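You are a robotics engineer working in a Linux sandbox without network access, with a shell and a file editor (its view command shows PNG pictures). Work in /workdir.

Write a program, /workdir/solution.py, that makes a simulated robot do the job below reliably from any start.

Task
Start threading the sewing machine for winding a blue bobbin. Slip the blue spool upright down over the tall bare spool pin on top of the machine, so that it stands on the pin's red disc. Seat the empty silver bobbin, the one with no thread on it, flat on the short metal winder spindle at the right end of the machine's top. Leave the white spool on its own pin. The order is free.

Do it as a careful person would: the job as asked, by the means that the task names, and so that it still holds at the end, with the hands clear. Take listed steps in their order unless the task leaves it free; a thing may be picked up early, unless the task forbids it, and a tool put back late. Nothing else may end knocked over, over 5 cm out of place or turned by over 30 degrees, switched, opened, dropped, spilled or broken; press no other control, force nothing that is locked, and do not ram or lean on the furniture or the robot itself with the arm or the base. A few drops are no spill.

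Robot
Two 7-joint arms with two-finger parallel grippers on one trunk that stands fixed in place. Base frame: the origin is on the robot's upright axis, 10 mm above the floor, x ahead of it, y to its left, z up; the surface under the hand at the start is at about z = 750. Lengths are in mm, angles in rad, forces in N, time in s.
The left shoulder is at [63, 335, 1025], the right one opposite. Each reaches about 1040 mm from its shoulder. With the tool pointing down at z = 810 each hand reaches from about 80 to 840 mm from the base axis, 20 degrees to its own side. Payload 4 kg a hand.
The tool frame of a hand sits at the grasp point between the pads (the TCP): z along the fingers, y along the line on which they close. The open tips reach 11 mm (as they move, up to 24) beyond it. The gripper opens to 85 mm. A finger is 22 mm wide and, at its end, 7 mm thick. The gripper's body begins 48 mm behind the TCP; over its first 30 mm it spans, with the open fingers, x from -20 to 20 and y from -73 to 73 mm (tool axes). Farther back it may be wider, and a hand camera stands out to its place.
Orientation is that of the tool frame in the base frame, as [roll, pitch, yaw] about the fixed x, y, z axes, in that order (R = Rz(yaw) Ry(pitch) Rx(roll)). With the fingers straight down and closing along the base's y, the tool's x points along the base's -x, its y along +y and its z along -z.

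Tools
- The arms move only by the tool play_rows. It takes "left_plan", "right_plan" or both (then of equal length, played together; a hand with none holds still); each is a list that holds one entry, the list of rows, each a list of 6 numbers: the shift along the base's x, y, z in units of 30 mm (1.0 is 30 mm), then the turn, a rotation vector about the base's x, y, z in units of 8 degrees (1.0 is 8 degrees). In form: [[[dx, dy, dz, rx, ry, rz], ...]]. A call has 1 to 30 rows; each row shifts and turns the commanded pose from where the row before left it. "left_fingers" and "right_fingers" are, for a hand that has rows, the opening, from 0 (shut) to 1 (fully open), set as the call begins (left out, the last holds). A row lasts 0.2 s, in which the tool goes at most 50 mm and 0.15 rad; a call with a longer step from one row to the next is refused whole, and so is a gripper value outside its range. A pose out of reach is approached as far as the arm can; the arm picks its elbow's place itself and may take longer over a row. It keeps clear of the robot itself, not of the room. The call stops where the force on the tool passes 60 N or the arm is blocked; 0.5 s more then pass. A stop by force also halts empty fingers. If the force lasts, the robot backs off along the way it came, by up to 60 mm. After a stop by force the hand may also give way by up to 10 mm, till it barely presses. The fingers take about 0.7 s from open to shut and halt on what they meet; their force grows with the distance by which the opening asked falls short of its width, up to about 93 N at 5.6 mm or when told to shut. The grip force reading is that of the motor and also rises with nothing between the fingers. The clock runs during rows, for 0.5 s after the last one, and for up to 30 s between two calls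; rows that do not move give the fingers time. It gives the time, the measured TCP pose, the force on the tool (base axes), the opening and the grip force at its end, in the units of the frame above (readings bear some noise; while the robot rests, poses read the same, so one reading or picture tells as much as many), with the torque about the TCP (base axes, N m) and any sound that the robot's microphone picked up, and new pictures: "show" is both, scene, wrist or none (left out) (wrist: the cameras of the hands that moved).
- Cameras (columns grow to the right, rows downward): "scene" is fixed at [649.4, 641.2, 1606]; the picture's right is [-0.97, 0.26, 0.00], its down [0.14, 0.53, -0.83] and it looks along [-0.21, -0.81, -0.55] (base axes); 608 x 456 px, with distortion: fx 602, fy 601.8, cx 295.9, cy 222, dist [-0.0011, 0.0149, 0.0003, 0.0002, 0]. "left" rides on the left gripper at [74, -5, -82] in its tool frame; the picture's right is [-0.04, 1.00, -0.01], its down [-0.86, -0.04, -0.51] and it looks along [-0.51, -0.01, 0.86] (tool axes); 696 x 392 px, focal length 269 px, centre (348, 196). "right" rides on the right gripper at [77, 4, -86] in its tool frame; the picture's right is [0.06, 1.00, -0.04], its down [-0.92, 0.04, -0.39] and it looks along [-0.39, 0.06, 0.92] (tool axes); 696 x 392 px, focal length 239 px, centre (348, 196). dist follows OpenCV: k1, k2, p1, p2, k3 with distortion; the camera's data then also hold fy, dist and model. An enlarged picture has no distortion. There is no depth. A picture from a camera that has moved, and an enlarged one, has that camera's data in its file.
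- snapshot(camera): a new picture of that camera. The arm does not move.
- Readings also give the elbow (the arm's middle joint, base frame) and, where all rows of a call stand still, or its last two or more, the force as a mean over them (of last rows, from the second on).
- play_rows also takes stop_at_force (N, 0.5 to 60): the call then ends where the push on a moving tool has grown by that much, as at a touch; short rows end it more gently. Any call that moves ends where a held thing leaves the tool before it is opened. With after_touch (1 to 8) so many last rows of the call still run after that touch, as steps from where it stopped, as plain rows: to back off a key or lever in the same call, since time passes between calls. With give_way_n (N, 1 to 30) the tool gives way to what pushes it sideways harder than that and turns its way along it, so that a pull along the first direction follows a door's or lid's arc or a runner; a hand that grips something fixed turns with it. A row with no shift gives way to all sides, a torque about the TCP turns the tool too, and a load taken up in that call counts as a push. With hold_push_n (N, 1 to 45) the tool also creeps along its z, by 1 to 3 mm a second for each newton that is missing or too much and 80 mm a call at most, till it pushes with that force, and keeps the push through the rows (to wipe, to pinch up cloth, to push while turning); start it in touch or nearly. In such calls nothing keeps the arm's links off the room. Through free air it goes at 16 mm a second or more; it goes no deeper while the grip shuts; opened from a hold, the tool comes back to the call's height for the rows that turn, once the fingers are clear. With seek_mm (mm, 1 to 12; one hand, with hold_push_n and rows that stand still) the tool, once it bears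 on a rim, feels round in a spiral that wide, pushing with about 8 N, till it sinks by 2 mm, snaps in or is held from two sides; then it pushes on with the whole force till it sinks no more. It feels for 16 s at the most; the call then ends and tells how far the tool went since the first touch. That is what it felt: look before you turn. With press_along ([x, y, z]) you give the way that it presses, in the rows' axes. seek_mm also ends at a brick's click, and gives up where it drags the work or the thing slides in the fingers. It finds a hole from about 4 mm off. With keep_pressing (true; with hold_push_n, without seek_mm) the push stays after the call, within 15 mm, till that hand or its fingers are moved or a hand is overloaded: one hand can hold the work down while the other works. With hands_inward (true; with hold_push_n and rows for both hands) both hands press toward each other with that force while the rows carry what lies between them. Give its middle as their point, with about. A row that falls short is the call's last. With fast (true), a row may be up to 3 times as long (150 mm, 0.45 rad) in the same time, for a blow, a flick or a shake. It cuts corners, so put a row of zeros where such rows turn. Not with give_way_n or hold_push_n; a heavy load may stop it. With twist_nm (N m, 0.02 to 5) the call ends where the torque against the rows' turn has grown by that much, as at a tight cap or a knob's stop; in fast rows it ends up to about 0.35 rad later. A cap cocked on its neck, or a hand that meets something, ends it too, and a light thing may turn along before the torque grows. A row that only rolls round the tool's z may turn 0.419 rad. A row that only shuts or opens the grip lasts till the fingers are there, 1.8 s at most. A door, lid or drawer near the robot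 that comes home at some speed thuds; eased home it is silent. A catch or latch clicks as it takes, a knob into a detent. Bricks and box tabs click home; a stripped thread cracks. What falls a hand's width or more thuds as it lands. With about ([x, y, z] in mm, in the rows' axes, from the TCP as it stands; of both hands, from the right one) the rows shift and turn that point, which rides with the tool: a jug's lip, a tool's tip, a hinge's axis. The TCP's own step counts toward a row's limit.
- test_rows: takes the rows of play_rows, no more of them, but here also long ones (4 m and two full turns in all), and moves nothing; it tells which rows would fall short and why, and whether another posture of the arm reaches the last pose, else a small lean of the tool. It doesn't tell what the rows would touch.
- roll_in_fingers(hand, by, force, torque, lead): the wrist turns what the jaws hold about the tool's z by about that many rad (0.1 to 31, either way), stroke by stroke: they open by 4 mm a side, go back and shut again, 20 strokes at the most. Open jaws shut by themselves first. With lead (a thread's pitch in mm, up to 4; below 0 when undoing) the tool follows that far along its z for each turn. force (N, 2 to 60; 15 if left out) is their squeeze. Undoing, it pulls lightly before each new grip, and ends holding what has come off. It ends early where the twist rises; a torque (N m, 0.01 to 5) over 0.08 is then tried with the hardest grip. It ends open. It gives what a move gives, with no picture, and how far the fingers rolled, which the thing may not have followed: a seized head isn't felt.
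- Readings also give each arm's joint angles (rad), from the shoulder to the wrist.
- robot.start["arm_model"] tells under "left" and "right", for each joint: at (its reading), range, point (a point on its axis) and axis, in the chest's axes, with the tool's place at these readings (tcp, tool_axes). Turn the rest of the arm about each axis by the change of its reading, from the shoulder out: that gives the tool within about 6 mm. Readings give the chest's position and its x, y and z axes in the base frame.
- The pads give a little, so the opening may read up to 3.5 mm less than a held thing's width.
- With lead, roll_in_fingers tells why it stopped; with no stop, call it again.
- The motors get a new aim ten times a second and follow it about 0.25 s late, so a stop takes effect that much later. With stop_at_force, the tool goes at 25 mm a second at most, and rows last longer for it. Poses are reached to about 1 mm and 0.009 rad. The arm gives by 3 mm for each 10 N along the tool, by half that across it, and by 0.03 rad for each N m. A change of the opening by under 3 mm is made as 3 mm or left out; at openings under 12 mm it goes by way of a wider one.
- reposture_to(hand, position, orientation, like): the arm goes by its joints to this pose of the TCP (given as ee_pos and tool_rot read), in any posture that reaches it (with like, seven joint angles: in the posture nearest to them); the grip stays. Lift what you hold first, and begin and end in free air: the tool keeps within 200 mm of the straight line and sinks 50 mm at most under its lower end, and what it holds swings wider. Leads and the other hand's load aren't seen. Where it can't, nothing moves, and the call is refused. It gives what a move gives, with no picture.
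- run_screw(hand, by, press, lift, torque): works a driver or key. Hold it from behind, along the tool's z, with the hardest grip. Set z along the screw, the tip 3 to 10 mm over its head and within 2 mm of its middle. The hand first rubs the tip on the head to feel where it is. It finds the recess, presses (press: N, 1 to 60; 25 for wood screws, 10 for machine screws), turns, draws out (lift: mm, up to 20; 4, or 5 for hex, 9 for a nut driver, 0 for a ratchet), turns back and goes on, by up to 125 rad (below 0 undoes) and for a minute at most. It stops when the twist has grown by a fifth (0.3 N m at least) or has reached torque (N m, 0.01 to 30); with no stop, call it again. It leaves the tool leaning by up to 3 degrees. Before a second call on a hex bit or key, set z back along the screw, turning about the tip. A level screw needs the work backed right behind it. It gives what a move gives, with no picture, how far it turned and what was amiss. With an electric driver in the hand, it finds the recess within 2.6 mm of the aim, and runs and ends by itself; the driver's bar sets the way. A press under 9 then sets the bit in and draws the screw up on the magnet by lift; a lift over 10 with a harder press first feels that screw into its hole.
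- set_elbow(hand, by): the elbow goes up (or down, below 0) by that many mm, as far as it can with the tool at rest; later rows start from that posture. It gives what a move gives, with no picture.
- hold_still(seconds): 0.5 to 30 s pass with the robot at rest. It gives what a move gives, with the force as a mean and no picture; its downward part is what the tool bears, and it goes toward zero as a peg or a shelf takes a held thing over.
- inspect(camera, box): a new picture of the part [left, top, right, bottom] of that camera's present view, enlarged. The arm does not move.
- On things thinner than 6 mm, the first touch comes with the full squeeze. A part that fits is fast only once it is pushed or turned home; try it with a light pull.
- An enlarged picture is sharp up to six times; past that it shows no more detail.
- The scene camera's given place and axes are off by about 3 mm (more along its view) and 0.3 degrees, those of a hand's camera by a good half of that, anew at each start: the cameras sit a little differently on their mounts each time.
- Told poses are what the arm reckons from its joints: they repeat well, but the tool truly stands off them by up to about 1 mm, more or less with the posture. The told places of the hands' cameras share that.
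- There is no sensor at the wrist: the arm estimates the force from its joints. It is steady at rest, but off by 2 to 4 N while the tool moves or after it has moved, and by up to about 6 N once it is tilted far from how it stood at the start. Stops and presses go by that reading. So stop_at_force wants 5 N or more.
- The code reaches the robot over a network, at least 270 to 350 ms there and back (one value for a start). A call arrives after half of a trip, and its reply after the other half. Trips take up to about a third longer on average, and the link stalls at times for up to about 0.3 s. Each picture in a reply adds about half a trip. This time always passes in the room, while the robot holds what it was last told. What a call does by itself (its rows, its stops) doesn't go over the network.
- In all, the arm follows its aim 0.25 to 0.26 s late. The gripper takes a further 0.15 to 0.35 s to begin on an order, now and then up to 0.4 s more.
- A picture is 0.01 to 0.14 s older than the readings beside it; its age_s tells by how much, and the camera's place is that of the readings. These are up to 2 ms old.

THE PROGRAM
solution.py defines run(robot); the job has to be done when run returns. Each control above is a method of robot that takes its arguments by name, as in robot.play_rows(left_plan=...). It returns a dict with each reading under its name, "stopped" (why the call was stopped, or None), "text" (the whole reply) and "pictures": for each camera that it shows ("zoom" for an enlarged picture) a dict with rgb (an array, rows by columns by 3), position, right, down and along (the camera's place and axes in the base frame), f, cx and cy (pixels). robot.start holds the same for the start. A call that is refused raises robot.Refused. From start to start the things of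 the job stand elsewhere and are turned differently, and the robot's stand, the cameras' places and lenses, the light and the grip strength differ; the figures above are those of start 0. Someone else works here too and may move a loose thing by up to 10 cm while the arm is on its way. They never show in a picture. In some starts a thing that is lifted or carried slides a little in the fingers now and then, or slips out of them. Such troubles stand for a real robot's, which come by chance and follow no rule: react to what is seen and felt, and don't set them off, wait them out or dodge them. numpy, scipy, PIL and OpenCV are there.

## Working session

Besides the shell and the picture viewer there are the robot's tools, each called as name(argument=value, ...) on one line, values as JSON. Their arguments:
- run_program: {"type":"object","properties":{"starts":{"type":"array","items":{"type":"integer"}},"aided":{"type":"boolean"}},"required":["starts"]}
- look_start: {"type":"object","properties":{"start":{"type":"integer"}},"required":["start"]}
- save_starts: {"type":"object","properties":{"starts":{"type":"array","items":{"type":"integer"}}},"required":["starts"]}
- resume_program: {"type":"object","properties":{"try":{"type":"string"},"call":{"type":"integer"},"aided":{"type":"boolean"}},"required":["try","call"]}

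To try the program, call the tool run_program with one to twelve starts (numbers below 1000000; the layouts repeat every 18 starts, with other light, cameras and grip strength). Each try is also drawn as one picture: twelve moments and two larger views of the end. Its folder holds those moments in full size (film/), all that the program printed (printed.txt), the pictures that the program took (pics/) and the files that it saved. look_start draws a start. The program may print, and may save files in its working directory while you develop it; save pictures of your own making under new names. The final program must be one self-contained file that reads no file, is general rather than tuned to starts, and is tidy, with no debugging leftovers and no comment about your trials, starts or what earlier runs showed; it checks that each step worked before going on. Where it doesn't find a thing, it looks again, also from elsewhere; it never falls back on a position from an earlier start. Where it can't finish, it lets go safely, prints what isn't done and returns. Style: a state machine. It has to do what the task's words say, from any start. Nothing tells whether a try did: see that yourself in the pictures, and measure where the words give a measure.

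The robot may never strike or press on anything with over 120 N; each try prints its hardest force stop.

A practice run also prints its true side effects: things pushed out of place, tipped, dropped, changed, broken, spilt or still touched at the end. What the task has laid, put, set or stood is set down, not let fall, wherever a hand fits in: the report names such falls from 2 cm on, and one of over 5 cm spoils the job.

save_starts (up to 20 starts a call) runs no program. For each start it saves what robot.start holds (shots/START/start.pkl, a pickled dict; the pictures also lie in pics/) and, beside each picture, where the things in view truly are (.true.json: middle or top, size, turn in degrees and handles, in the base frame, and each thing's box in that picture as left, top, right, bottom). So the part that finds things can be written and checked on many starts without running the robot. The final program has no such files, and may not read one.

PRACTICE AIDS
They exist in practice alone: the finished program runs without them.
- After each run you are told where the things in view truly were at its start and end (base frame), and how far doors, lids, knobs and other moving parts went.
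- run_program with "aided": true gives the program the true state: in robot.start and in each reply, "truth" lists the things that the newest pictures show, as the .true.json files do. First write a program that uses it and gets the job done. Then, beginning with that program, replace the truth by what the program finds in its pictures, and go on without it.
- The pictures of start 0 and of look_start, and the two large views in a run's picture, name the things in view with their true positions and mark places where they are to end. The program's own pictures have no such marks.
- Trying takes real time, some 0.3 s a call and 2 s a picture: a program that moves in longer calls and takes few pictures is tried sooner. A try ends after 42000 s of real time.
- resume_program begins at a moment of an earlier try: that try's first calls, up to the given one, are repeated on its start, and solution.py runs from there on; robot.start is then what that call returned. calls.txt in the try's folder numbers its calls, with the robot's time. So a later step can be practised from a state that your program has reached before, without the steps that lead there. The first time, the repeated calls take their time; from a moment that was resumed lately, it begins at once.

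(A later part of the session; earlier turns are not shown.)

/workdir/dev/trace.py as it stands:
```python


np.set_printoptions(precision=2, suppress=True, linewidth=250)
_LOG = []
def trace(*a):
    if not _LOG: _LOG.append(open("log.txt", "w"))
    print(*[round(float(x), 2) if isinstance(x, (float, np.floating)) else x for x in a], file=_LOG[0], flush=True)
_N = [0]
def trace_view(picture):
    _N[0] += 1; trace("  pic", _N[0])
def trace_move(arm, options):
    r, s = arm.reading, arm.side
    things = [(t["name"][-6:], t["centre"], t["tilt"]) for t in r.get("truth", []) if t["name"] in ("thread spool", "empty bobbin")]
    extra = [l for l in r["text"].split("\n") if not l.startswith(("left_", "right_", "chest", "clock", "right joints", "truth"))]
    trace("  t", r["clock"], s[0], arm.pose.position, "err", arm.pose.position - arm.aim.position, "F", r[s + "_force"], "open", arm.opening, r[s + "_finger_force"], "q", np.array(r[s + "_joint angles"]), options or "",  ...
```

```bash
cd /workdir && cat build.sh && wc -l src/*.py
```

```text
#!/bin/bash
# build.sh dev [extra.py] | final
cd /workdir
if [ "$1" = final ]; then cat src/*.py | grep -vE '^\s*trace(_move|_view)?\(' > solution.py; else cat src/*.py dev/trace.py $2 > solution.py; fi
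python3 -c "import ast;ast.parse(open('solution.py').read())" && wc -l solution.py
   79 src/a_head.py
  282 src/b_vision.py
  240 src/c_arm.py
  622 src/d_job.py
 1223 total
```

```bash
cd /workdir && cat src/a_head.py src/b_vision.py
```

```text
"""Put the blue spool on the sewing machine's spool pin and the empty bobbin on its winder.

The right hand does the work, leaning so that its camera looks straight down the bore of the
part it holds. Parts and seats are all found as circles in that one camera, so that most of
the camera's mounting error cancels between them. Lengths are in mm, angles in degrees.
"""
from dataclasses import dataclass
from enum import Enum, auto

import cv2
import numpy as np
from scipy.optimize import least_squares
from scipy.spatial.transform import Rotation

UP = np.array([0.0, 0.0, 1.0])
LEVEL = np.eye(3)


# ---------------------------------------------------------------- shapes

@dataclass(frozen=True)
class Face:
    """A flat round face, as the camera sees it."""
    circles: tuple      # radii of the concentric edges by which it is recognised
    gauge: float        # radius of the edge that is measured
    outward: int        # +1: brighter outside that edge, -1: darker, 0: either
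    skirt: float = 0.0  # height of the like-coloured side wall under that edge


RED_DISC = Face((15.0,), 15.0, +1, 1.0)
BLACK_DISC = Face((9.4,), 9.4, +1, 3.0)
SPOOL_TOP = Face((3.55, 10.5, 11.55), 10.5, -1)
BOBBIN_TOP = Face((3.0, 10.1), 10.1, 0)
BOBBIN_RIM = Face((10.1,), 10.1, 0)


@dataclass(frozen=True)
class Part:
    """A part with a bore, the pin it goes on, and how it is held."""
    name: str
    top: Face           # its upper face while loose or held
    seated_top: Face    # its upper face with the pin through it
    radius: float
    height: float
    bore: float         # radius
    core: float         # radius between its two flanges
    pin_height: float
    leans: tuple        # the tool's angles from the vertical, best first
    ahead: float        # its axis lies this far ahead of the tool point
    below: float        # its foot lies this far under the tool point
    azimuths: tuple     # tool headings at the seat, against the machine, that spare its neighbours


SPOOL = Part("blue spool", SPOOL_TOP, SPOOL_TOP, 13.0, 48.0, 3.55, 12.0, 54.5,
             leans=(40, 44, 48), ahead=5.0, below=42.0, azimuths=(58, 52, 46))
BOBBIN = Part("empty bobbin", BOBBIN_TOP, BOBBIN_RIM, 10.2, 11.7, 3.05, 4.0, 13.5,
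              leans=(38, 42), ahead=7.5, below=26.0, azimuths=(75, 68, 60))

# The machine's own axes start at the red disc: x to its back, y to its left, z up.
MACHINE_HEIGHT = 292.0
WINDER_PLACE = np.array([-34.0, -66.0, 0.0])
MACHINE_BOXES = np.array([((-97, -135, -300), (60, 262, 0)),     # body, dials and handwheel
                          ((-120, -120, -300), (85, 262, -270)),  # the mat it stands on
                          ((-198, 12, -300), (18, 435, -205)),    # extension table
                          ((-14, 32, 0), (14, 60, 56)),           # white spool
                          ((-3, -3, 0), (3, 3, 56)),              # bare pin
                          ((-41, -45, 0), (-27, -31, 15)),        # winder switch
                          ((-38, -70, 0), (-30, -62, 16)),        # winder spindle
                          ((-300, -900, -300), (300, -495, -130))], float)  # kept out of: the table's far end
WHITE_SPOOL_TOP = np.array([0.0, 46.0, 48.0])
BARE_TOP = np.array([-8.0, -44.0, 0.0])                   # a plain white patch of the top
ROUGH_TABLE_HEIGHT = 750.0

# The wrist, the hand and its two pads as balls (x, y, z, radius) in the tool's axes; the pads' y is a sign.
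HAND_BALLS = np.array([(0, -42, -40, 24), (0, 42, -40, 24), (0, 0, -95, 48), (78, 0, -88, 36), (-50, 0, -100, 32),
                       (62, 0, -165, 44), (0, 0, -170, 48), (0, 0, -240, 52), (0, 0, -310, 65)], float)
PAD_BALLS = np.array([(x, y, z, 4.5) for x in (-7, 7) for y in (-1, 1) for z in (-18, 0, 18)])
FINGERTIP = np.array([11.0, 0.0, 23.0])                   # a pad's outer corner, nearly shut
FULL_OPENING = 85.0


# ---------------------------------------------------------------- geometry

def unit(vector):
    return vector / np.linalg.norm(vector, axis=-1, keepdims=True)


def heading(azimuth):
    return np.array([np.cos(np.radians(azimuth)), np.sin(np.radians(azimuth)), 0.0])


def turn(axis, angle):
    return Rotation.from_rotvec(np.asarray(axis) * np.radians(angle)).as_matrix()


def level_gap(a, b):
    return float(np.linalg.norm((a - b)[:2]))


def spokes(axes, count):
    """Unit vectors all round, in the plane of the first two of these axes."""
    angle = np.arange(count) * 2 * np.pi / count
    return np.outer(np.cos(angle), axes[:, 0]) + np.outer(np.sin(angle), axes[:, 1])


def grid(centre, half, step, axes=LEVEL):
    """Points that cover a square about the centre, rows along the second axis."""
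    ticks = np.arange(-int(half / step), int(half / step) + 1) * step
    return centre + ticks[None, :, None] * axes[:, 0] + ticks[:, None, None] * axes[:, 1]


# ---------------------------------------------------------------- pictures

class View:
    """A picture with its camera."""

    def __init__(self, picture, shift=0.0):
        self.rgb = np.asarray(picture["rgb"], np.float32)
        self.eye = np.asarray(picture["position"], float) + shift
        self.axes = np.column_stack([picture["right"], picture["down"], picture["along"]])
        self.focal = float(picture["f"])
        self.middle = np.array([picture["cx"], picture["cy"]], float)
        self.size = np.array(self.rgb.shape[1::-1])

    def project(self, points):
        local = (points - self.eye) @ self.axes
        return self.middle + self.focal * local[..., :2] / np.maximum(local[..., 2:], 1.0)

    def shows(self, points, margin=2):
        pixel = self.project(points)
        return np.all((pixel >= margin) & (pixel <= self.size - margin), axis=-1)

    def colours(self, points):
        """The colours at a two-dimensional array of points."""
        pixel = (self.project(points) - 0.5).astype(np.float32)
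        return cv2.remap(self.rgb, pixel[..., 0], pixel[..., 1], cv2.INTER_LINEAR,
                         borderMode=cv2.BORDER_REPLICATE)

    def pixel_size(self, point):
        return float((point - self.eye) @ self.axes[:, 2]) / self.focal

    def cast(self, points, origin, normal=UP):
        """Where the lines of sight through these points meet a plane."""
        rays = points - self.eye
        return self.eye + rays * np.asarray((origin - self.eye) @ normal / (rays @ normal))[..., None]


@dataclass
class Sighting:
    """A circle in one picture: its centre and radius hold for the plane that was assumed."""
    view: View
    centre: np.ndarray
    radius: float
    axes: np.ndarray

    def centre_for(self, radius):
        return self.view.eye + (self.centre - self.view.eye) * radius / self.radius

    def radius_at(self, centre):
        eye = self.view.eye
        return self.radius * np.linalg.norm(centre - eye) / np.linalg.norm(self.centre - eye)


def edge_field(colours):
    """Edge directions as doubled angles, of length near 1 wherever an edge stands above the grain."""
    tone = cv2.GaussianBlur(np.sqrt(colours + 4), (0, 0), 0.7)
    gx, gy = cv2.Sobel(tone, cv2.CV_32F, 1, 0), cv2.Sobel(tone, cv2.CV_32F, 0, 1)
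    power = (gx * gx + gy * gy).sum(2)
    weight = 1 / (power + 6 * np.percentile(power, 35) + 0.5)
    return (gx * gx - gy * gy).sum(2) * weight, 2 * (gx * gy).sum(2) * weight


def curve_evidence(field, curve):
    """For each place, the share of a curve about it (in pixels) that lies on edges running its way."""
    reach = int(np.abs(curve).max()) + 3
    x, y = np.exp(-0.5 * ((np.arange(-reach, reach + 1) - curve.T[..., None]) / 0.6) ** 2)
    normal = np.gradient(curve @ [1, 1j]) * 1j
    wave = normal ** 2 / np.abs(normal) / (np.abs(normal) @ (x.sum(1) * y.sum(1)))
    return sum(cv2.filter2D(part, -1, (y.T * weight @ x).astype(np.float32), borderType=cv2.BORDER_CONSTANT)
               for part, weight in zip(field, (wave.real, wave.imag)))


def match_shapes(view, shapes, near, reach, axes=LEVEL):
    """Which of these shapes, each a few curves about its centre, fits best within reach of a point.

    Gives the evidence, the centre and the shape's key.
    """
    outlines = (view.cast(near + np.array(list(shapes.values())), near, axes[:, 2]) - near) @ axes[:, :2]
    size = np.abs(outlines).max()
    step = max(size / 50, 0.8 * view.pixel_size(near))
    points = grid(near, reach + size + 1, step, axes)
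    field = [part * view.shows(points) for part in edge_field(view.colours(points))]
    allowed = np.abs((points - near) @ axes).max(2) <= reach
    best = (-1.0, near, None)
    for key, outline in zip(shapes, outlines):
        shares = [curve_evidence(field, curve / step) for curve in outline]
        evidence = allowed * (np.mean(shares, 0) + np.min(shares, 0)) / 2
        index = np.unravel_index(evidence.argmax(), evidence.shape)
        if evidence[index] > best[0]:
            best = (float(evidence[index]), points[index], key)
    return best


def trace_circle(view, face, centre, radius, axes=LEVEL):
    """Fit the face's gauge edge closely. Gives the sighting and the share of the edge that fits."""
    out = spokes(axes, 120)
    design = np.column_stack([out @ axes[:, :2], np.ones(len(out))])
    foot = view.cast(centre - face.skirt * axes[:, 2] + radius * out, centre, axes[:, 2])
    skirt = np.maximum(((foot - centre) * out).sum(1) - radius, 0)
    grain = max(0.07, 0.7 * view.pixel_size(centre))
    for reach in (0.8 + skirt.max(), 0.6, 0.4):
        offsets = np.arange(-reach - 0.3, reach + 0.3, 0.02)
        points = centre + out[:, None] * (radius + skirt[:, None] + offsets)[..., None]
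        tone = cv2.GaussianBlur(view.colours(points)[..., :2].mean(2), (0, 0), grain / 0.02, sigmaY=0.7)
        slope = np.gradient(tone, axis=1)
        slope = slope * face.outward if face.outward else np.abs(slope)
        edge = offsets[np.where(np.abs(offsets) <= reach, slope, -np.inf).argmax(1)]
        fit = least_squares(lambda p: design @ p - edge, np.zeros(3), loss="cauchy", f_scale=grain)
        centre, radius = centre + axes[:, :2] @ fit.x[:2], radius + fit.x[2]
    return Sighting(view, centre, radius, axes), float(np.mean(np.abs(fit.fun) < 2.5 * grain))


def sight_face(view, face, near, reach, axes=LEVEL, least=0.4):
    """The face as a sighting, if it shows within reach of a point."""
    circles = np.multiply.outer(face.circles, spokes(axes, 360))
    shapes = {scale: scale * circles for scale in np.linspace(0.88, 1.12, 11)}
    evidence, centre, scale = match_shapes(view, shapes, near, reach, axes)
    if evidence < least:
        return None
    sighting, share = trace_circle(view, face, centre, scale * face.gauge, axes)
    trace("sight", face.gauge, round(evidence, 2), round(share, 2), sighting.centre, round(sighting.radius, 2))
    return sighting if share >= 0.4 else None


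def is_blue_spool(sighting):
    """Whether what was sighted is a spool's top with a blue ring on its label."""
    seen = sight_face(sighting.view, SPOOL_TOP, sighting.centre, 3, sighting.axes)
    if not seen:
        return False
    circles = seen.centre + np.multiply.outer([0.9, 1.05], seen.radius * spokes(seen.axes, 36))
    label, ring = np.median(seen.view.colours(circles), axis=1) + 4
    tint = ring / label
    trace("tint", tint)
    return bool(tint[2] > 1.25 * tint[:2].max())


def lying_outline(part, axis, toward_eye):
    """A lying part's two rims and its core's flanks; where a flange hides those, the rest of its near end."""
    arc = np.linspace(-1.3, 1.3, 90)[:, None]
    side, slant = unit(np.cross(toward_eye, axis)), toward_eye @ axis
    out = np.cos(arc) * np.cross(axis, side) + np.sin(arc) * side
    rim, end = (part.radius - 0.1) * out, np.copysign(part.height / 2 - 0.2, slant) * axis
    if abs(slant) * (part.radius - part.core) > 0.13 * part.height:
        return np.array([rim - end, rim + end, end - rim, end + part.bore * out])
    flank = 0.23 * part.height * arc * axis
    return np.array([rim - end, rim + end, flank - part.core * side, flank + part.core * side])


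def sight_lying(view, part, near, reach, azimuths, scales, least):
    """The part on its side, as a sighting whose x runs along its bore."""
    shapes = {(azimuth, scale): scale * lying_outline(part, heading(azimuth), unit(view.eye - near))
              for azimuth in azimuths for scale in scales}
    evidence, centre, (azimuth, scale) = match_shapes(view, shapes, near, reach)
    colour = np.median(view.colours(grid(centre, 6, 1)), axis=(0, 1))
    trace("lying", round(evidence, 2), centre, azimuth, scale, colour)
    if evidence < least or (part is SPOOL and colour[2] < 1.15 * colour[:2].max()):
        return None
    return Sighting(view, centre, scale * part.radius, turn(UP, azimuth))


def ray_misses(sightings, point, mount=np.zeros(3)):
    """How far the point lies off each line of sight, with the camera shifted along its own axes."""
    return np.concatenate([np.cross(unit(s.centre - s.view.eye), point - s.view.eye - s.view.axes @ mount)
                           for s in sightings])


def triangulate(sightings):
    """The point where the lines of sight meet, and by how much they miss it."""
    fit = least_squares(lambda point: ray_misses(sightings, point), sightings[-1].centre)
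    return fit.x, float(np.abs(fit.fun).max())


def blobs(mask, points, least):
    """The mask's connected patches of at least that many pixels, each as its mask and its points."""
    count, labels, stats, _ = cv2.connectedComponentsWithStats(mask.astype(np.uint8))
    return [(labels == k, points[labels == k]) for k in range(1, count) if stats[k, cv2.CC_STAT_AREA] >= least]


def morph(image, operation, width):
    return cv2.morphologyEx(image, operation, cv2.getStructuringElement(cv2.MORPH_ELLIPSE, (width, width)))


def spot_discs(view, height):
    """Rough places of the red and the black disc: a pair of dark spots on a bright ground."""
    points = grid(np.array([view.eye[0] + 150, view.eye[1], height]), 380, 1.0)
    colours = view.colours(points)
    ground = morph(colours.astype(np.uint8), cv2.MORPH_CLOSE, 45).astype(np.float32)
    shade = (colours + 1) / (ground + 1)
    shown = view.shows(points)
    bright = ground[..., 1] > np.percentile(colours[shown][:, 1], 50)
    redness = shade[..., 0] / shade[..., 1]
    found = []
    for mask, face in (((redness > 1.5) & (shade[..., 1] < 0.6), RED_DISC),
                       ((redness < 1.4) & (shade[..., 1] < 0.45), BLACK_DISC)):
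        mask = morph((mask & shown & bright).astype(np.uint8), cv2.MORPH_OPEN, 3)
        mask = morph(morph(mask, cv2.MORPH_CLOSE, 9), cv2.MORPH_OPEN, 11)
        area = np.pi * face.gauge ** 2
        found.append([patch.mean(0) for _, patch in blobs(mask, points, 0.5 * area)
                      if np.linalg.norm(patch - patch.mean(0), axis=1).max() < 1.9 * face.gauge])
    pairs = [(abs(level_gap(red, black) - np.linalg.norm(WINDER_PLACE)), red, black)
             for red in found[0] for black in found[1]]
    return [(red, black) for miss, red, black in sorted(pairs, key=lambda pair: pair[0]) if miss < 12]


def pitch_evidence(view, part, top, axes, scale, pitches):
    """How well the held part's rims and bore fit the picture, for each pitch about the jaws' line.

    The lower rim shows only outside the upper one, the bore's lower end only inside its upper end.
    """
    step, half = 0.12, part.radius + 0.6 * part.height
    points = grid(top, half, step, axes)
    field = [piece * view.shows(points) for piece in edge_field(view.colours(points))]
    flat = spokes(LEVEL, 90)[:, :2]
    double = 2 * np.arctan2(flat[:, 1], flat[:, 0])
    between_jaws = np.abs(flat[:, 1]) < 0.7

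    def support(circle, shown):
        on_plane = (view.cast(circle, top, axes[:, 2]) - top) @ axes[:, :2]
        band = on_plane + np.array([-0.15, 0, 0.15])[:, None, None] * flat
        pixel = (band / step + int(half / step)).astype(np.float32)
        cos, sin = (cv2.remap(piece, pixel[..., 0], pixel[..., 1], cv2.INTER_LINEAR) for piece in field)
        return (((cos * np.cos(double) + sin * np.sin(double)).max(0) - 0.5) * shown).sum()

    rim, bore, height = scale * part.radius, scale * part.bore, scale * part.height
    scores = []
    for pitch in pitches:
        own = turn(axes[:, 1], pitch) @ axes
        out, foot = spokes(own, len(flat)), top - height * own[:, 2]

        def spread(circle):
            return np.linalg.norm(view.cast(circle, top, own[:, 2]) - top, axis=1)

        low_rim, low_bore = foot + rim * out, foot + bore * out
        scores.append(support(top + scale * max(part.top.circles) * out, between_jaws)
                      + support(low_rim, between_jaws & (spread(low_rim) > rim + 0.3))
                      + support(low_bore, spread(low_bore) < bore - 0.25))
    return np.array(scores)


def straight_edge(view, centre):
    """The plainest long edge (of a mat, a cloth, a lead) close by, as the vector to it; or None."""
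    across, along = np.arange(9, 38, 0.5), np.arange(-45, 45.1, 1.5)
    contrast, edge = 0.012, None
    for out in spokes(LEVEL, 72):
        points = centre + across[:, None, None] * out + along[:, None] * np.cross(UP, out)
        tone = cv2.GaussianBlur(np.log(view.colours(points) + 8), (0, 0), 1, sigmaY=2)
        slope = np.abs(np.median(np.gradient(tone, axis=0), axis=1)).max(1)
        if slope.max() > contrast:
            contrast, edge = slope.max(), across[slope.argmax()] * out
    trace("edge", contrast, edge)
    return edge
```

```bash
cd /workdir && cat src/c_arm.py
```

```text
# ---------------------------------------------------------------- the arm

class Trouble(Exception):
    """A step did not work as meant."""


@dataclass(frozen=True)
class Pose:
    position: np.ndarray
    axes: np.ndarray

    def place(self, local):
        return self.position + np.asarray(local, float) @ self.axes.T

    def local(self, points):
        return (points - self.position) @ self.axes

    def shifted(self, shift):
        return Pose(self.position + shift, self.axes)

    def raised_to(self, height):
        return self.shifted(max(0.0, height - self.position[2]) * UP)

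    def step_to(self, goal):
        """The shift and the rotation vector that lead to the goal."""
        return goal.position - self.position, Rotation.from_matrix(goal.axes @ self.axes.T).as_rotvec()

    def toward(self, goal, share):
        shift, spin = self.step_to(goal)
        return Pose(self.position + share * shift, Rotation.from_rotvec(share * spin).as_matrix() @ self.axes)


def tool_axes(azimuth, lean):
    """The fingers lean out of the vertical toward the azimuth and close level; the camera is on top."""
    return turn(UP, azimuth) @ turn([0, 1, 0], -lean) @ np.diag([1.0, -1.0, -1.0])


def lean_of(axes):
    return float(np.degrees(np.arctan2(axes[2, 0], -axes[2, 2])))


def azimuth_of(axes):
    return float(np.degrees(np.arctan2(axes[1, 0], axes[0, 0])))


class Arm:
    """One arm with its gripper and camera."""

    def __init__(self, robot, side):
        self.robot, self.side = robot, side
        self.reading = robot.start
        self.aim = self.pose
        self.mount = np.zeros(3)
        self.lens, self.lens_pose = View(robot.start["pictures"][side]), self.pose
        model = robot.start["arm_model"][side]
        shoulder, elbow, wrist = np.array(model["point"])[[1, 3, 5]]
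        self.shoulder = robot.start["chest position"] + shoulder @ np.array(robot.start["chest axes"])
        self.length = np.linalg.norm(elbow - shoulder) + np.linalg.norm(wrist - elbow)
        self.hand_length = np.linalg.norm(model["tcp"] - wrist)

    @property
    def pose(self):
        return Pose(np.array(self.reading[f"{self.side}_ee_pos"], float),
                    Rotation.from_euler("xyz", self.reading[f"{self.side}_tool_rot"]).as_matrix())

    @property
    def opening(self):
        return self.reading[f"{self.side}_opening"]

    @property
    def lag(self):
        return np.linalg.norm(self.pose.position - self.aim.position)

    def spare_reach(self, pose):
        return self.length - np.linalg.norm(pose.place([0, 0, -self.hand_length]) - self.shoulder)

    @staticmethod
    def row(start, goal):
        shift, spin = start.step_to(goal)
        return np.r_[shift / 30, np.degrees(spin) / 8]

    def can_follow(self, poses):
        rows = [self.row(a, b).tolist() for a, b in zip([self.aim] + poses, poses)]
        reply = self.robot.test_rows(**{f"{self.side}_plan": [rows]})
        trace("test", reply["text"][:200])
        return "short by" not in reply["text"]

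    def play(self, rows, opening=None, **options):
        if opening is not None:
            options[f"{self.side}_fingers"] = float(np.clip(opening / FULL_OPENING, 0, 1))
        plan = {f"{self.side}_plan": [np.asarray(rows, float).tolist()]}
        self.reading = self.robot.play_rows(**plan, **options)
        if self.reading["stopped"]:
            self.aim = self.pose
        else:
            total = np.sum(rows, 0)
            self.aim = Pose(self.aim.position + 30 * total[:3],
                            Rotation.from_rotvec(np.radians(8 * total[3:])).as_matrix() @ self.aim.axes)
        trace_move(self, options)
        return self.reading["stopped"]

    def move(self, goal, step=28.0, opening=None, rest=0):
        """Go straight to a pose, easing in and out, and stand still for some rows."""
        shift, spin = self.aim.step_to(goal)
        if np.linalg.norm(shift) < 0.1 and np.linalg.norm(spin) < 0.001 and opening is None and not rest:
            return
        count = int(np.ceil(max(np.linalg.norm(shift) / step, np.linalg.norm(spin) / 0.085, 2)))
        time = np.linspace(0, 1, count + 1)
        rows = np.outer(np.r_[np.diff(3 * time ** 2 - 2 * time ** 3), np.zeros(rest)], self.row(self.aim, goal))
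        for first in range(0, len(rows), 30):
            if self.play(rows[first:first + 30], opening):
                raise Trouble(self.reading["stopped"])
        if self.lag > 4:
            self.play(np.zeros((5, 6)))
        if self.lag > 4:
            self.play([self.row(self.aim, self.pose) / 10] * 10)    # so as not to strain against anything
            raise Trouble("the arm fell short of its aim")

    def turn_camera_up(self, goal):
        """Swing to a pose in free air, in the posture with the elbow up and the wrist untwisted."""
        self.reading = self.robot.reposture_to(
            hand=self.side, position=goal.position.tolist(), like=[0.5, 0.3, 0.0, 1.3, 0.0, 0.9, 0.0],
            orientation=Rotation.from_matrix(goal.axes).as_euler("xyz").tolist())
        self.aim = self.pose
        if self.reading["stopped"]:
            raise Trouble(self.reading["stopped"])
        self.move(goal, rest=2)

    def feel_down(self, height, step, force=6.0):
        """Sink to a height, or till the tool touches something. Tells whether it touched."""
        start = self.aim
        drop = start.position[2] - height
        count = int(np.ceil(drop / step))
        for first in range(0, count, 30):
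            rows = [[0, 0, -drop / count / 30, 0, 0, 0]] * min(30, count - first)
            if self.play(rows, stop_at_force=force):
                if "row's line" in self.reading["stopped"]:
                    self.aim = start.shifted((self.pose.position[2] - start.position[2]) * UP)
                return True
        return False

    def seek_down(self, width):
        """Bear down lightly and feel about for the hole."""
        self.play(np.zeros((5, 6)), hold_push_n=6, seek_mm=width, press_along=[0, 0, -1])
        self.aim = self.pose

    def grip(self, opening):
        self.play(np.zeros((1, 6)), opening)
        self.play(np.zeros((1, 6)))

    def view(self, picture):
        trace_view(picture)
        return View(picture, View(picture).axes @ self.mount)

    def look(self):
        return self.view(self.robot.snapshot(camera=self.side)["pictures"][self.side])

    def zoom(self, point, half):
        """An enlarged view of so many mm about a point; None if the camera does not cover it."""
        twin = self.lens_pose.place(self.pose.local(point))
        if not self.lens.shows(twin, margin=4):
            return None
        pixel, spread = self.lens.project(twin), half / self.lens.pixel_size(twin)
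        box = np.clip([pixel - spread, pixel + spread], 0, self.lens.size).round().astype(int)
        return self.view(self.robot.inspect(camera=self.side, box=box.ravel().tolist())["pictures"]["zoom"])

    def sight(self, face, near, reach, axes=LEVEL, least=0.4):
        view = self.zoom(near, reach + 1.4 * max(face.circles))
        return view and sight_face(view, face, near, reach, axes, least)

    def sight_lying(self, part, near, azimuth, reach, least):
        """A sighting of the part on its side, if its bore runs about along that azimuth."""
        view = self.zoom(near, reach + part.height / 2 + part.radius)
        azimuths = azimuth + np.arange(-10, 11, 2)
        return view and sight_lying(view, part, near, reach, azimuths, np.linspace(0.95, 1.1, 6), least)

    def viewpoint(self, point, axes, height, back=0.0):
        """The pose at a height above a point with the camera right over it, or drawn back from there."""
        eye = axes @ self.lens_pose.local(self.lens.eye)
        forward = np.cross(UP, axes[:, 1])
        return Pose(point + height * UP - eye * [1, 1, 0] - back * forward, axes)


class Machine:
    """Where the sewing machine stands, told by its two seats."""

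    def __init__(self, red, black):
        self.seats = {SPOOL: red, BOBBIN: black}
        seen = black - red
        self.azimuth = float(np.degrees(np.angle(complex(*seen[:2]) / complex(*WINDER_PLACE[:2]))))
        self.frame = Pose(red, turn(UP, self.azimuth))
        self.boxes = MACHINE_BOXES
        self.table = red[2] - MACHINE_HEIGHT
        self.clear_height = red[2] + 106

    def spot(self, x, y, above_table):
        return self.frame.place([x, y, above_table - MACHINE_HEIGHT])

    def axes(self, azimuth, lean):
        return tool_axes(self.azimuth + azimuth, lean)

    def add(self, part):
        """Count a seated part among the things to keep off."""
        half = np.array([part.radius, part.radius, part.height])
        seat = self.frame.local(self.seats[part])
        self.boxes = np.r_[self.boxes, [(seat - half, seat + half)]]

    def gap(self, pose, balls, floor=-np.inf):
        """The least distance of these balls of the hand from those parts of the machine that top the floor."""
        boxes = self.boxes[self.boxes[:, 1, 2] + self.frame.position[2] > floor]
        centres = self.frame.local(pose.place(balls[:, :3]))[:, None]
        gaps = np.linalg.norm(centres - np.clip(centres, boxes[:, 0], boxes[:, 1]), axis=2)
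        return (gaps - balls[:, 3:]).min(initial=np.inf)

    def room(self, pose):
        return self.gap(pose, np.r_[HAND_BALLS, PAD_BALLS * [1, 24, 1, 2]])

    def crowding(self, pose, ground, opening):
        """A cost for how near the machine the hand comes, with its fingertips down at that height."""
        pads = PAD_BALLS * [1, opening / 2 + 4, 1, 1]
        hand, fingers = self.gap(pose, HAND_BALLS, ground + 8), self.gap(pose, pads, ground + 8)
        if hand < 6 or self.gap(pose, pads, ground + 28) < 0:
            return np.inf
        return 5 * max(0, 30 - hand) + 30 * max(0, 6 - fingers)

    def is_fixture(self, sighting):
        """Whether what was sighted is the winder, the white spool or anything else on one of the pins."""
        faces = [self.seats[BOBBIN], self.frame.place(WHITE_SPOOL_TOP)]
        faces += [seat + part.height * UP for part, seat in self.seats.items()]
        return any(level_gap(sighting.view.cast(sighting.centre, face), face) < 8 for face in faces)

    def way(self, start, goal):
        """Up, across and down: low over the table where that keeps off the machine, else above it."""
        level = max(start.position[2], goal.position[2], self.table + 125)
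        high_start, high_goal = start.raised_to(level), goal.raised_to(level)
        if min(self.room(high_start.toward(high_goal, share)) for share in np.linspace(0, 1, 25)) < 12:
            level = max(level, self.clear_height)
        return [start.raised_to(level), goal.raised_to(level), goal]
```

```bash
cd /workdir && sed -n 1,330p src/d_job.py
```

```text
# ---------------------------------------------------------------- the job

class State(Enum):
    PARK = auto()
    SURVEY = auto()
    CHOOSE = auto()
    FIND = auto()
    APPROACH = auto()
    GRASP = auto()
    FETCH = auto()
    REGRIP = auto()
    SET_DOWN = auto()
    CARRY = auto()
    ALIGN = auto()
    SEAT = auto()
    RELEASE = auto()
    VERIFY = auto()
    RECOVER = auto()
    ABANDON = auto()
    REVIEW = auto()
    WITHDRAW = auto()
    DONE = auto()


class Job:
    """The state machine. Each state is a method that gives the next state or raises Trouble."""

    MAX_SETBACKS = 12

    def __init__(self, robot):
        self.robot = robot
        self.arm, self.idle_arm = Arm(robot, "right"), Arm(robot, "left")
        self.machine = None
        self.lean, self.azimuth = {}, {}    # how the tool stands at each part's seat
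        self.seated, self.abandoned = set(), set()
        self.setbacks = {None: 0, SPOOL: 0, BOBBIN: 0}
        self.scale = {SPOOL: 1.0, BOBBIN: 1.0}
        self.part = None                    # the part in work
        self.place = None                   # where it was last loose: its upper face, or its middle if it lay
        self.lie = None                     # the azimuth of its bore, if it lay
        self.grasp_pose = None              # where the hand takes it
        self.landings = []                  # poses at which the fingers touched down too early
        self.held = None                    # its upper face in the tool's axes
        self.span = None                    # its width between the fingers
        self.good_grip = False              # whether it can be seated as it is held
        self.apparent_gauge = None          # that face's radius as it measured between the fingers

    def run(self):
        state = State.PARK
        while state is not State.DONE:
            trace("STATE", state.name, self.part and self.part.name)
            try:
                state = getattr(self, state.name.lower())()
            except (Trouble, self.robot.Refused) as trouble:
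                print(f"{state.name.lower()}: {trouble}")
                trace("TROUBLE", trouble)
                state = self.after_trouble(state)
        for part in (SPOOL, BOBBIN):
            print(f"The {part.name} is seated." if part in self.seated else f"NOT DONE: the {part.name} is not seated.")

    def after_trouble(self, state):
        if state is State.WITHDRAW:
            return State.DONE
        if state in (State.ABANDON, State.REVIEW):
            return State.WITHDRAW
        self.setbacks[self.part] += 1
        if self.part is None:
            return State.SURVEY if self.setbacks[None] < 3 else State.WITHDRAW
        return State.RECOVER if self.setbacks[self.part] <= self.MAX_SETBACKS else State.ABANDON

    # ------------------------------------------------------------ helpers

    @property
    def seat_place(self):
        return self.machine.seats[self.part]

    @property
    def width(self):
        return 2 * self.part.radius * self.scale[self.part]

    @property
    def height(self):
        return self.part.height * self.scale[self.part]

    def holding(self):
        return self.held is not None and -4.5 < self.arm.opening - self.span < 3

    def route(self, goal, then=()):
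        """A way to the goal that the arm can follow, also on through some further poses; or None."""
        machine, start = self.machine, self.arm.aim
        hub = Pose(machine.spot(-280, -170, 170), machine.axes(85, lean_of(goal.axes)))
        for way in (machine.way(start, goal), machine.way(start, hub) + machine.way(hub, goal)):
            if self.arm.can_follow(way + list(then)):
                return way
        return None

    def follow(self, way, opening=None):
        if way is None:
            raise Trouble("the arm cannot get there")
        for pose in way[:-1]:
            self.arm.move(pose)
        self.arm.move(way[-1], step=20, opening=opening, rest=2 if opening is None else 5)

    def travel(self, goal, opening=None):
        self.follow(self.route(goal), opening)

    def upright_at(self, foot, azimuth):
        """The pose at which the held part stands upright with its foot at a point."""
        axes = turn(UP, azimuth) @ self.held.axes.T
        return Pose(foot + self.height * UP - axes @ self.held.position, axes)

    # ------------------------------------------------------------ the machine

    def park(self):
        """Take the left hand out to its own side."""
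        pose = self.idle_arm.pose
        aside = self.idle_arm.shoulder + [250, 90, 0]
        self.idle_arm.move(Pose(np.r_[aside[:2], min(pose.position[2], aside[2] + 200)], pose.axes))
        return State.SURVEY

    def survey(self):
        """Look about for the machine's two seats, and measure them closely."""
        top = ROUGH_TABLE_HEIGHT + MACHINE_HEIGHT
        for x, y, azimuth in ((540, -50, 30), (520, 70, 35), (560, -170, 15), (440, -80, 30), (620, -40, 30)):
            outlook = Pose(np.array([x, y, top + 180]), tool_axes(azimuth, 47))
            self.arm.turn_camera_up(outlook)
            for red, black in spot_discs(self.arm.look(), top)[:2]:
                if self.measure_seats(Machine(red, black)):
                    return State.CHOOSE
        raise Trouble("the spool pin and the winder were not found")

    def choose_stances(self, machine):
        """For each seat, the best lean and heading of the tool that leave the arm some reach to spare."""
        for part, seat in machine.seats.items():
            over = np.r_[seat[:2], machine.clear_height]
            stances = [(lean, azimuth) for lean in part.leans for azimuth in part.azimuths]
            spare = [self.arm.spare_reach(Pose(over, machine.axes(azimuth, lean))) for lean, azimuth in stances]
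            self.lean[part], self.azimuth[part] = stances[int(np.argmax(np.minimum(spare, 10)))]
            trace("stance", self.lean[part], self.azimuth[part], np.round(spare))

    def measure_seats(self, rough):
        """Sight both discs with the hand turned several ways; that also tells how the camera is mounted."""
        self.choose_stances(rough)
        red, black = rough.seats[SPOOL], rough.seats[BOBBIN]
        middle, view = (red + black) / 2, self.arm.viewpoint
        tours = ([view(middle, rough.axes(-5, 42), 130, back=110), view(middle, rough.axes(azimuth, 42), 125, back=130)]
                 for azimuth in (85, 75, 65, 55))
        tour = next(filter(self.arm.can_follow, tours), None)
        if tour is None:
            return False
        discs, seats = {SPOOL: RED_DISC, BOBBIN: BLACK_DISC}, dict(rough.seats)
        sightings = {SPOOL: [], BOBBIN: []}

        def sight_from(pose, parts):
            self.arm.move(pose, rest=3)
            for part in parts:
                seen = self.arm.sight(discs[part], seats[part], 22 if len(sightings[part]) < 2 else 6, least=0.55)
                if not seen:
                    return False
                sightings[part].append(seen)
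                seats[part] = triangulate(sightings[part])[0] if len(sightings[part]) > 1 else seen.centre
            return True

        if not all(sight_from(pose, (SPOOL, BOBBIN)) for pose in tour):
            return False
        machine = Machine(seats[SPOOL], seats[BOBBIN])
        self.choose_stances(machine)
        for part in (SPOOL, BOBBIN):
            if not sight_from(view(seats[part], machine.axes(self.azimuth[part], self.lean[part]), 90), (part,)):
                return False
        fit = least_squares(lambda p: np.r_[ray_misses(sightings[SPOOL], p[:3], p[6:]),
                                            ray_misses(sightings[BOBBIN], p[3:6], p[6:]), 0.12 * p[6:]],
                            np.r_[seats[SPOOL], seats[BOBBIN], 0, 0, 0])
        trace("seats", fit.x, np.abs(fit.fun[:-3]).max())
        if np.abs(fit.fun[:-3]).max() > 1.5 or abs(fit.x[2] - fit.x[5]) > 10:
            return False
        self.machine = Machine(fit.x[:3], fit.x[3:6])
        self.arm.mount = self.arm.mount + fit.x[6:]
        return True

    # ------------------------------------------------------------ searching

    def choose(self):
        waiting = [part for part in (SPOOL, BOBBIN) if part not in self.seated | self.abandoned]
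        if not waiting:
            return State.REVIEW
        self.part, self.landings = waiting[0], []
        self.place = self.machine.spot(-280, -120, 0)
        return State.FIND

    def outlooks(self):
        """Poses to search from, each with the places that are looked at closely from there."""
        spot, axes = self.machine.spot, self.machine.axes

        def over_table(x, y, azimuth, xs, ys):
            return self.arm.viewpoint(spot(x, y, 0), axes(azimuth, 29), 340), [spot(a, b, 0) for a in xs for b in ys]

        near, across = (-410, -300, -190), (20, -90, -200, -310)
        yield over_table(-300, -190, 90, near, across)
        yield over_table(-330, -130, 40, near + (-80,), across + (-420,))
        yield (self.arm.viewpoint(spot(-45, -30, MACHINE_HEIGHT), axes(50, 38), 125, back=30),
               [spot(-25, y, MACHINE_HEIGHT) for y in (-50, 60, 170)])
        yield over_table(-200, -340, 70, (-430, -320, -210, -100, 10), (-190, -300, -410, -520))
        yield over_table(-300, 80, 80, (-430, -320, -210, -130), (20, 130, 240, 350))

    def find(self):
        """Search for the part, first where it was last seen."""
        for pose, places in self.outlooks():
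            way = self.route(pose)
            if way is None:
                continue
            self.follow(way, FULL_OPENING)
            searched = []
            for place in sorted(places, key=lambda place: level_gap(place, self.place)):
                view = self.arm.zoom(place + self.height / 2 * UP, 80)
                if view and self.spot_standing(view, place):
                    return State.APPROACH
                searched.append((view, place))
            if any(view and self.spot_lying(view, place) for view, place in searched):
                return State.FETCH
        self.setbacks[self.part] += 4
        raise Trouble(f"the {self.part.name} was not found within reach")

    def recognise(self, seen):
        return seen and is_blue_spool(seen) == (self.part is SPOOL) and not self.machine.is_fixture(seen)

    def spot_standing(self, view, place):
        """Whether the part stands about this place; the machine's own round fittings are passed over."""
        near, face = place + self.height * UP, self.part.top
        patches = [(near, 58)]
        if place[2] > self.machine.table + MACHINE_HEIGHT / 2:
            patches += [(middle, 10) for middle in grid(near, 40, 20).reshape(-1, 3)]
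        for middle, reach in patches:
            seen = sight_face(view, face, middle, reach, least=0.35)
            if seen and not self.machine.is_fixture(seen):
                seen = self.arm.sight(face, seen.centre, 5, least=0.52)
                if self.recognise(seen):
                    self.place = seen.centre
                    return True
        return False

    def spot_lying(self, view, place):
        """Whether the part lies on its side about this place; a likely fit is checked from close by."""
        part = self.part
        seen = sight_lying(view, part, place + part.radius * UP, 58, range(0, 180, 6), (1,), least=0.47)
        ways = seen and self.ways_over_lying(seen)
        if not ways:
            return False
        sightings = []
        for way, opening in zip(ways, (16, FULL_OPENING)):
            self.follow(way, opening)
            sightings.append(self.arm.sight_lying(part, seen.centre, azimuth_of(seen.axes), 14, least=0.52))
            if not sightings[-1]:
                return False
        centre, miss = triangulate(sightings)
        trace("middle", centre, miss, centre[2] - self.machine.table)
        if miss > 2.5 or abs(sightings[-1].radius_at(centre) / part.radius - 1) > 0.1:
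            return False
        self.place, self.lie = centre, azimuth_of(sightings[-1].axes)
        square = self.lie + 90 * round((azimuth_of(self.arm.aim.axes) - self.lie) / 90)
        self.grasp_pose = self.lying_grip(centre, square, lean_of(self.arm.aim.axes))
        return True

    # ------------------------------------------------------------ picking up

    def grasp_at(self, azimuth):
        foot = self.place - self.height * UP
        return Pose(foot + self.part.below * UP - self.part.ahead * heading(azimuth),
                    tool_axes(azimuth, self.lean[self.part]))

    def hindrance(self, pose, ground, span):
        """A cost for a grasp that crowds the machine, or whose jaws stand as they did in a failed landing."""
        repeats = sum(abs(old.axes[:, 1] @ pose.axes[:, 1]) > 0.9 for old in self.landings)
        return self.machine.crowding(pose, ground, span + 11) + 300 * repeats

    def headings(self, edge=None):
        """Headings for the grasp, best first: clear of the machine, of an edge, and of failed landings."""
        usual = self.machine.azimuth + (100 if self.place[2] < self.seat_place[2] else self.azimuth[self.part])
        ranked = []
        for azimuth in usual + np.arange(-110, 81, 10):
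            pose = self.grasp_at(azimuth)
            cost = abs(azimuth - usual) + self.hindrance(pose, self.place[2] - self.height, self.width)
            if edge is not None:
                span = np.abs(unit(edge) @ turn(UP, azimuth)) @ [12, self.width / 2 + 12, 0]
                cost += 15 * max(0, span - np.linalg.norm(edge))
            ranked.append((cost, azimuth))
        trace("headings", np.array(sorted(ranked)[:6]).round().tolist())
        return [azimuth for cost, azimuth in sorted(ranked) if np.isfinite(cost)]

    def approach(self):
        """Fix the part's place from a slanting and a straight view, and hover over it."""
        arm, part = self.arm, self.part
        slants = (arm.viewpoint(self.place, tool_axes(azimuth, self.lean[part]), 135 - self.height, back=100)
                  for azimuth in self.headings())
        ways = (self.route(pose) for pose in slants if self.machine.room(pose) > 12)
        self.follow(next(filter(None, ways), None))
        slanting = arm.sight(part.top, self.place, 22)
        if not slanting:
            raise Trouble(f"the {part.name} is no longer where it was seen")
        self.place = slanting.centre
        around = arm.zoom(self.place, 65) if part is BOBBIN else None
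        for azimuth in self.headings(around and straight_edge(around, self.place - self.height / 2 * UP)):
            pose = self.grasp_at(azimuth)
            way = self.route(pose.raised_to(self.place[2] + 50), then=[pose.shifted(-12 * UP)])
            if way:
                break
        else:
            raise Trouble(f"the {part.name} cannot be reached")
        self.follow(way, self.width + (9 if part is BOBBIN else 14))
        straight = arm.sight(part.top, self.place, 14)
        top, miss = triangulate([slanting, straight]) if straight else (None, np.inf)
        trace("top", top, miss, straight and slanting.radius_at(top) / part.top.gauge, self.machine.table)
        if miss > 1.5 or abs(slanting.radius_at(top) / part.top.gauge - 1) > 0.1:
            raise Trouble(f"the {part.name} is no longer where it was seen")
        self.place = top
        self.scale[part] = float(np.clip(slanting.radius_at(top) / part.top.gauge, 0.94, 1.06))
        self.grasp_pose = self.grasp_at(azimuth)
        arm.move(self.grasp_pose.raised_to(top[2] + 36), step=10)
        return State.GRASP

    def check_standing(self):
        seen = self.arm.sight(self.part.top, self.place, 8)
        if not seen or level_gap(seen.centre, self.place) > 3:
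            raise Trouble(f"the {self.part.name} is not between the fingers")
        return seen

    def touch_down(self, leeway):
        """Feel for the ground with the fingertips and stop just over it."""
```

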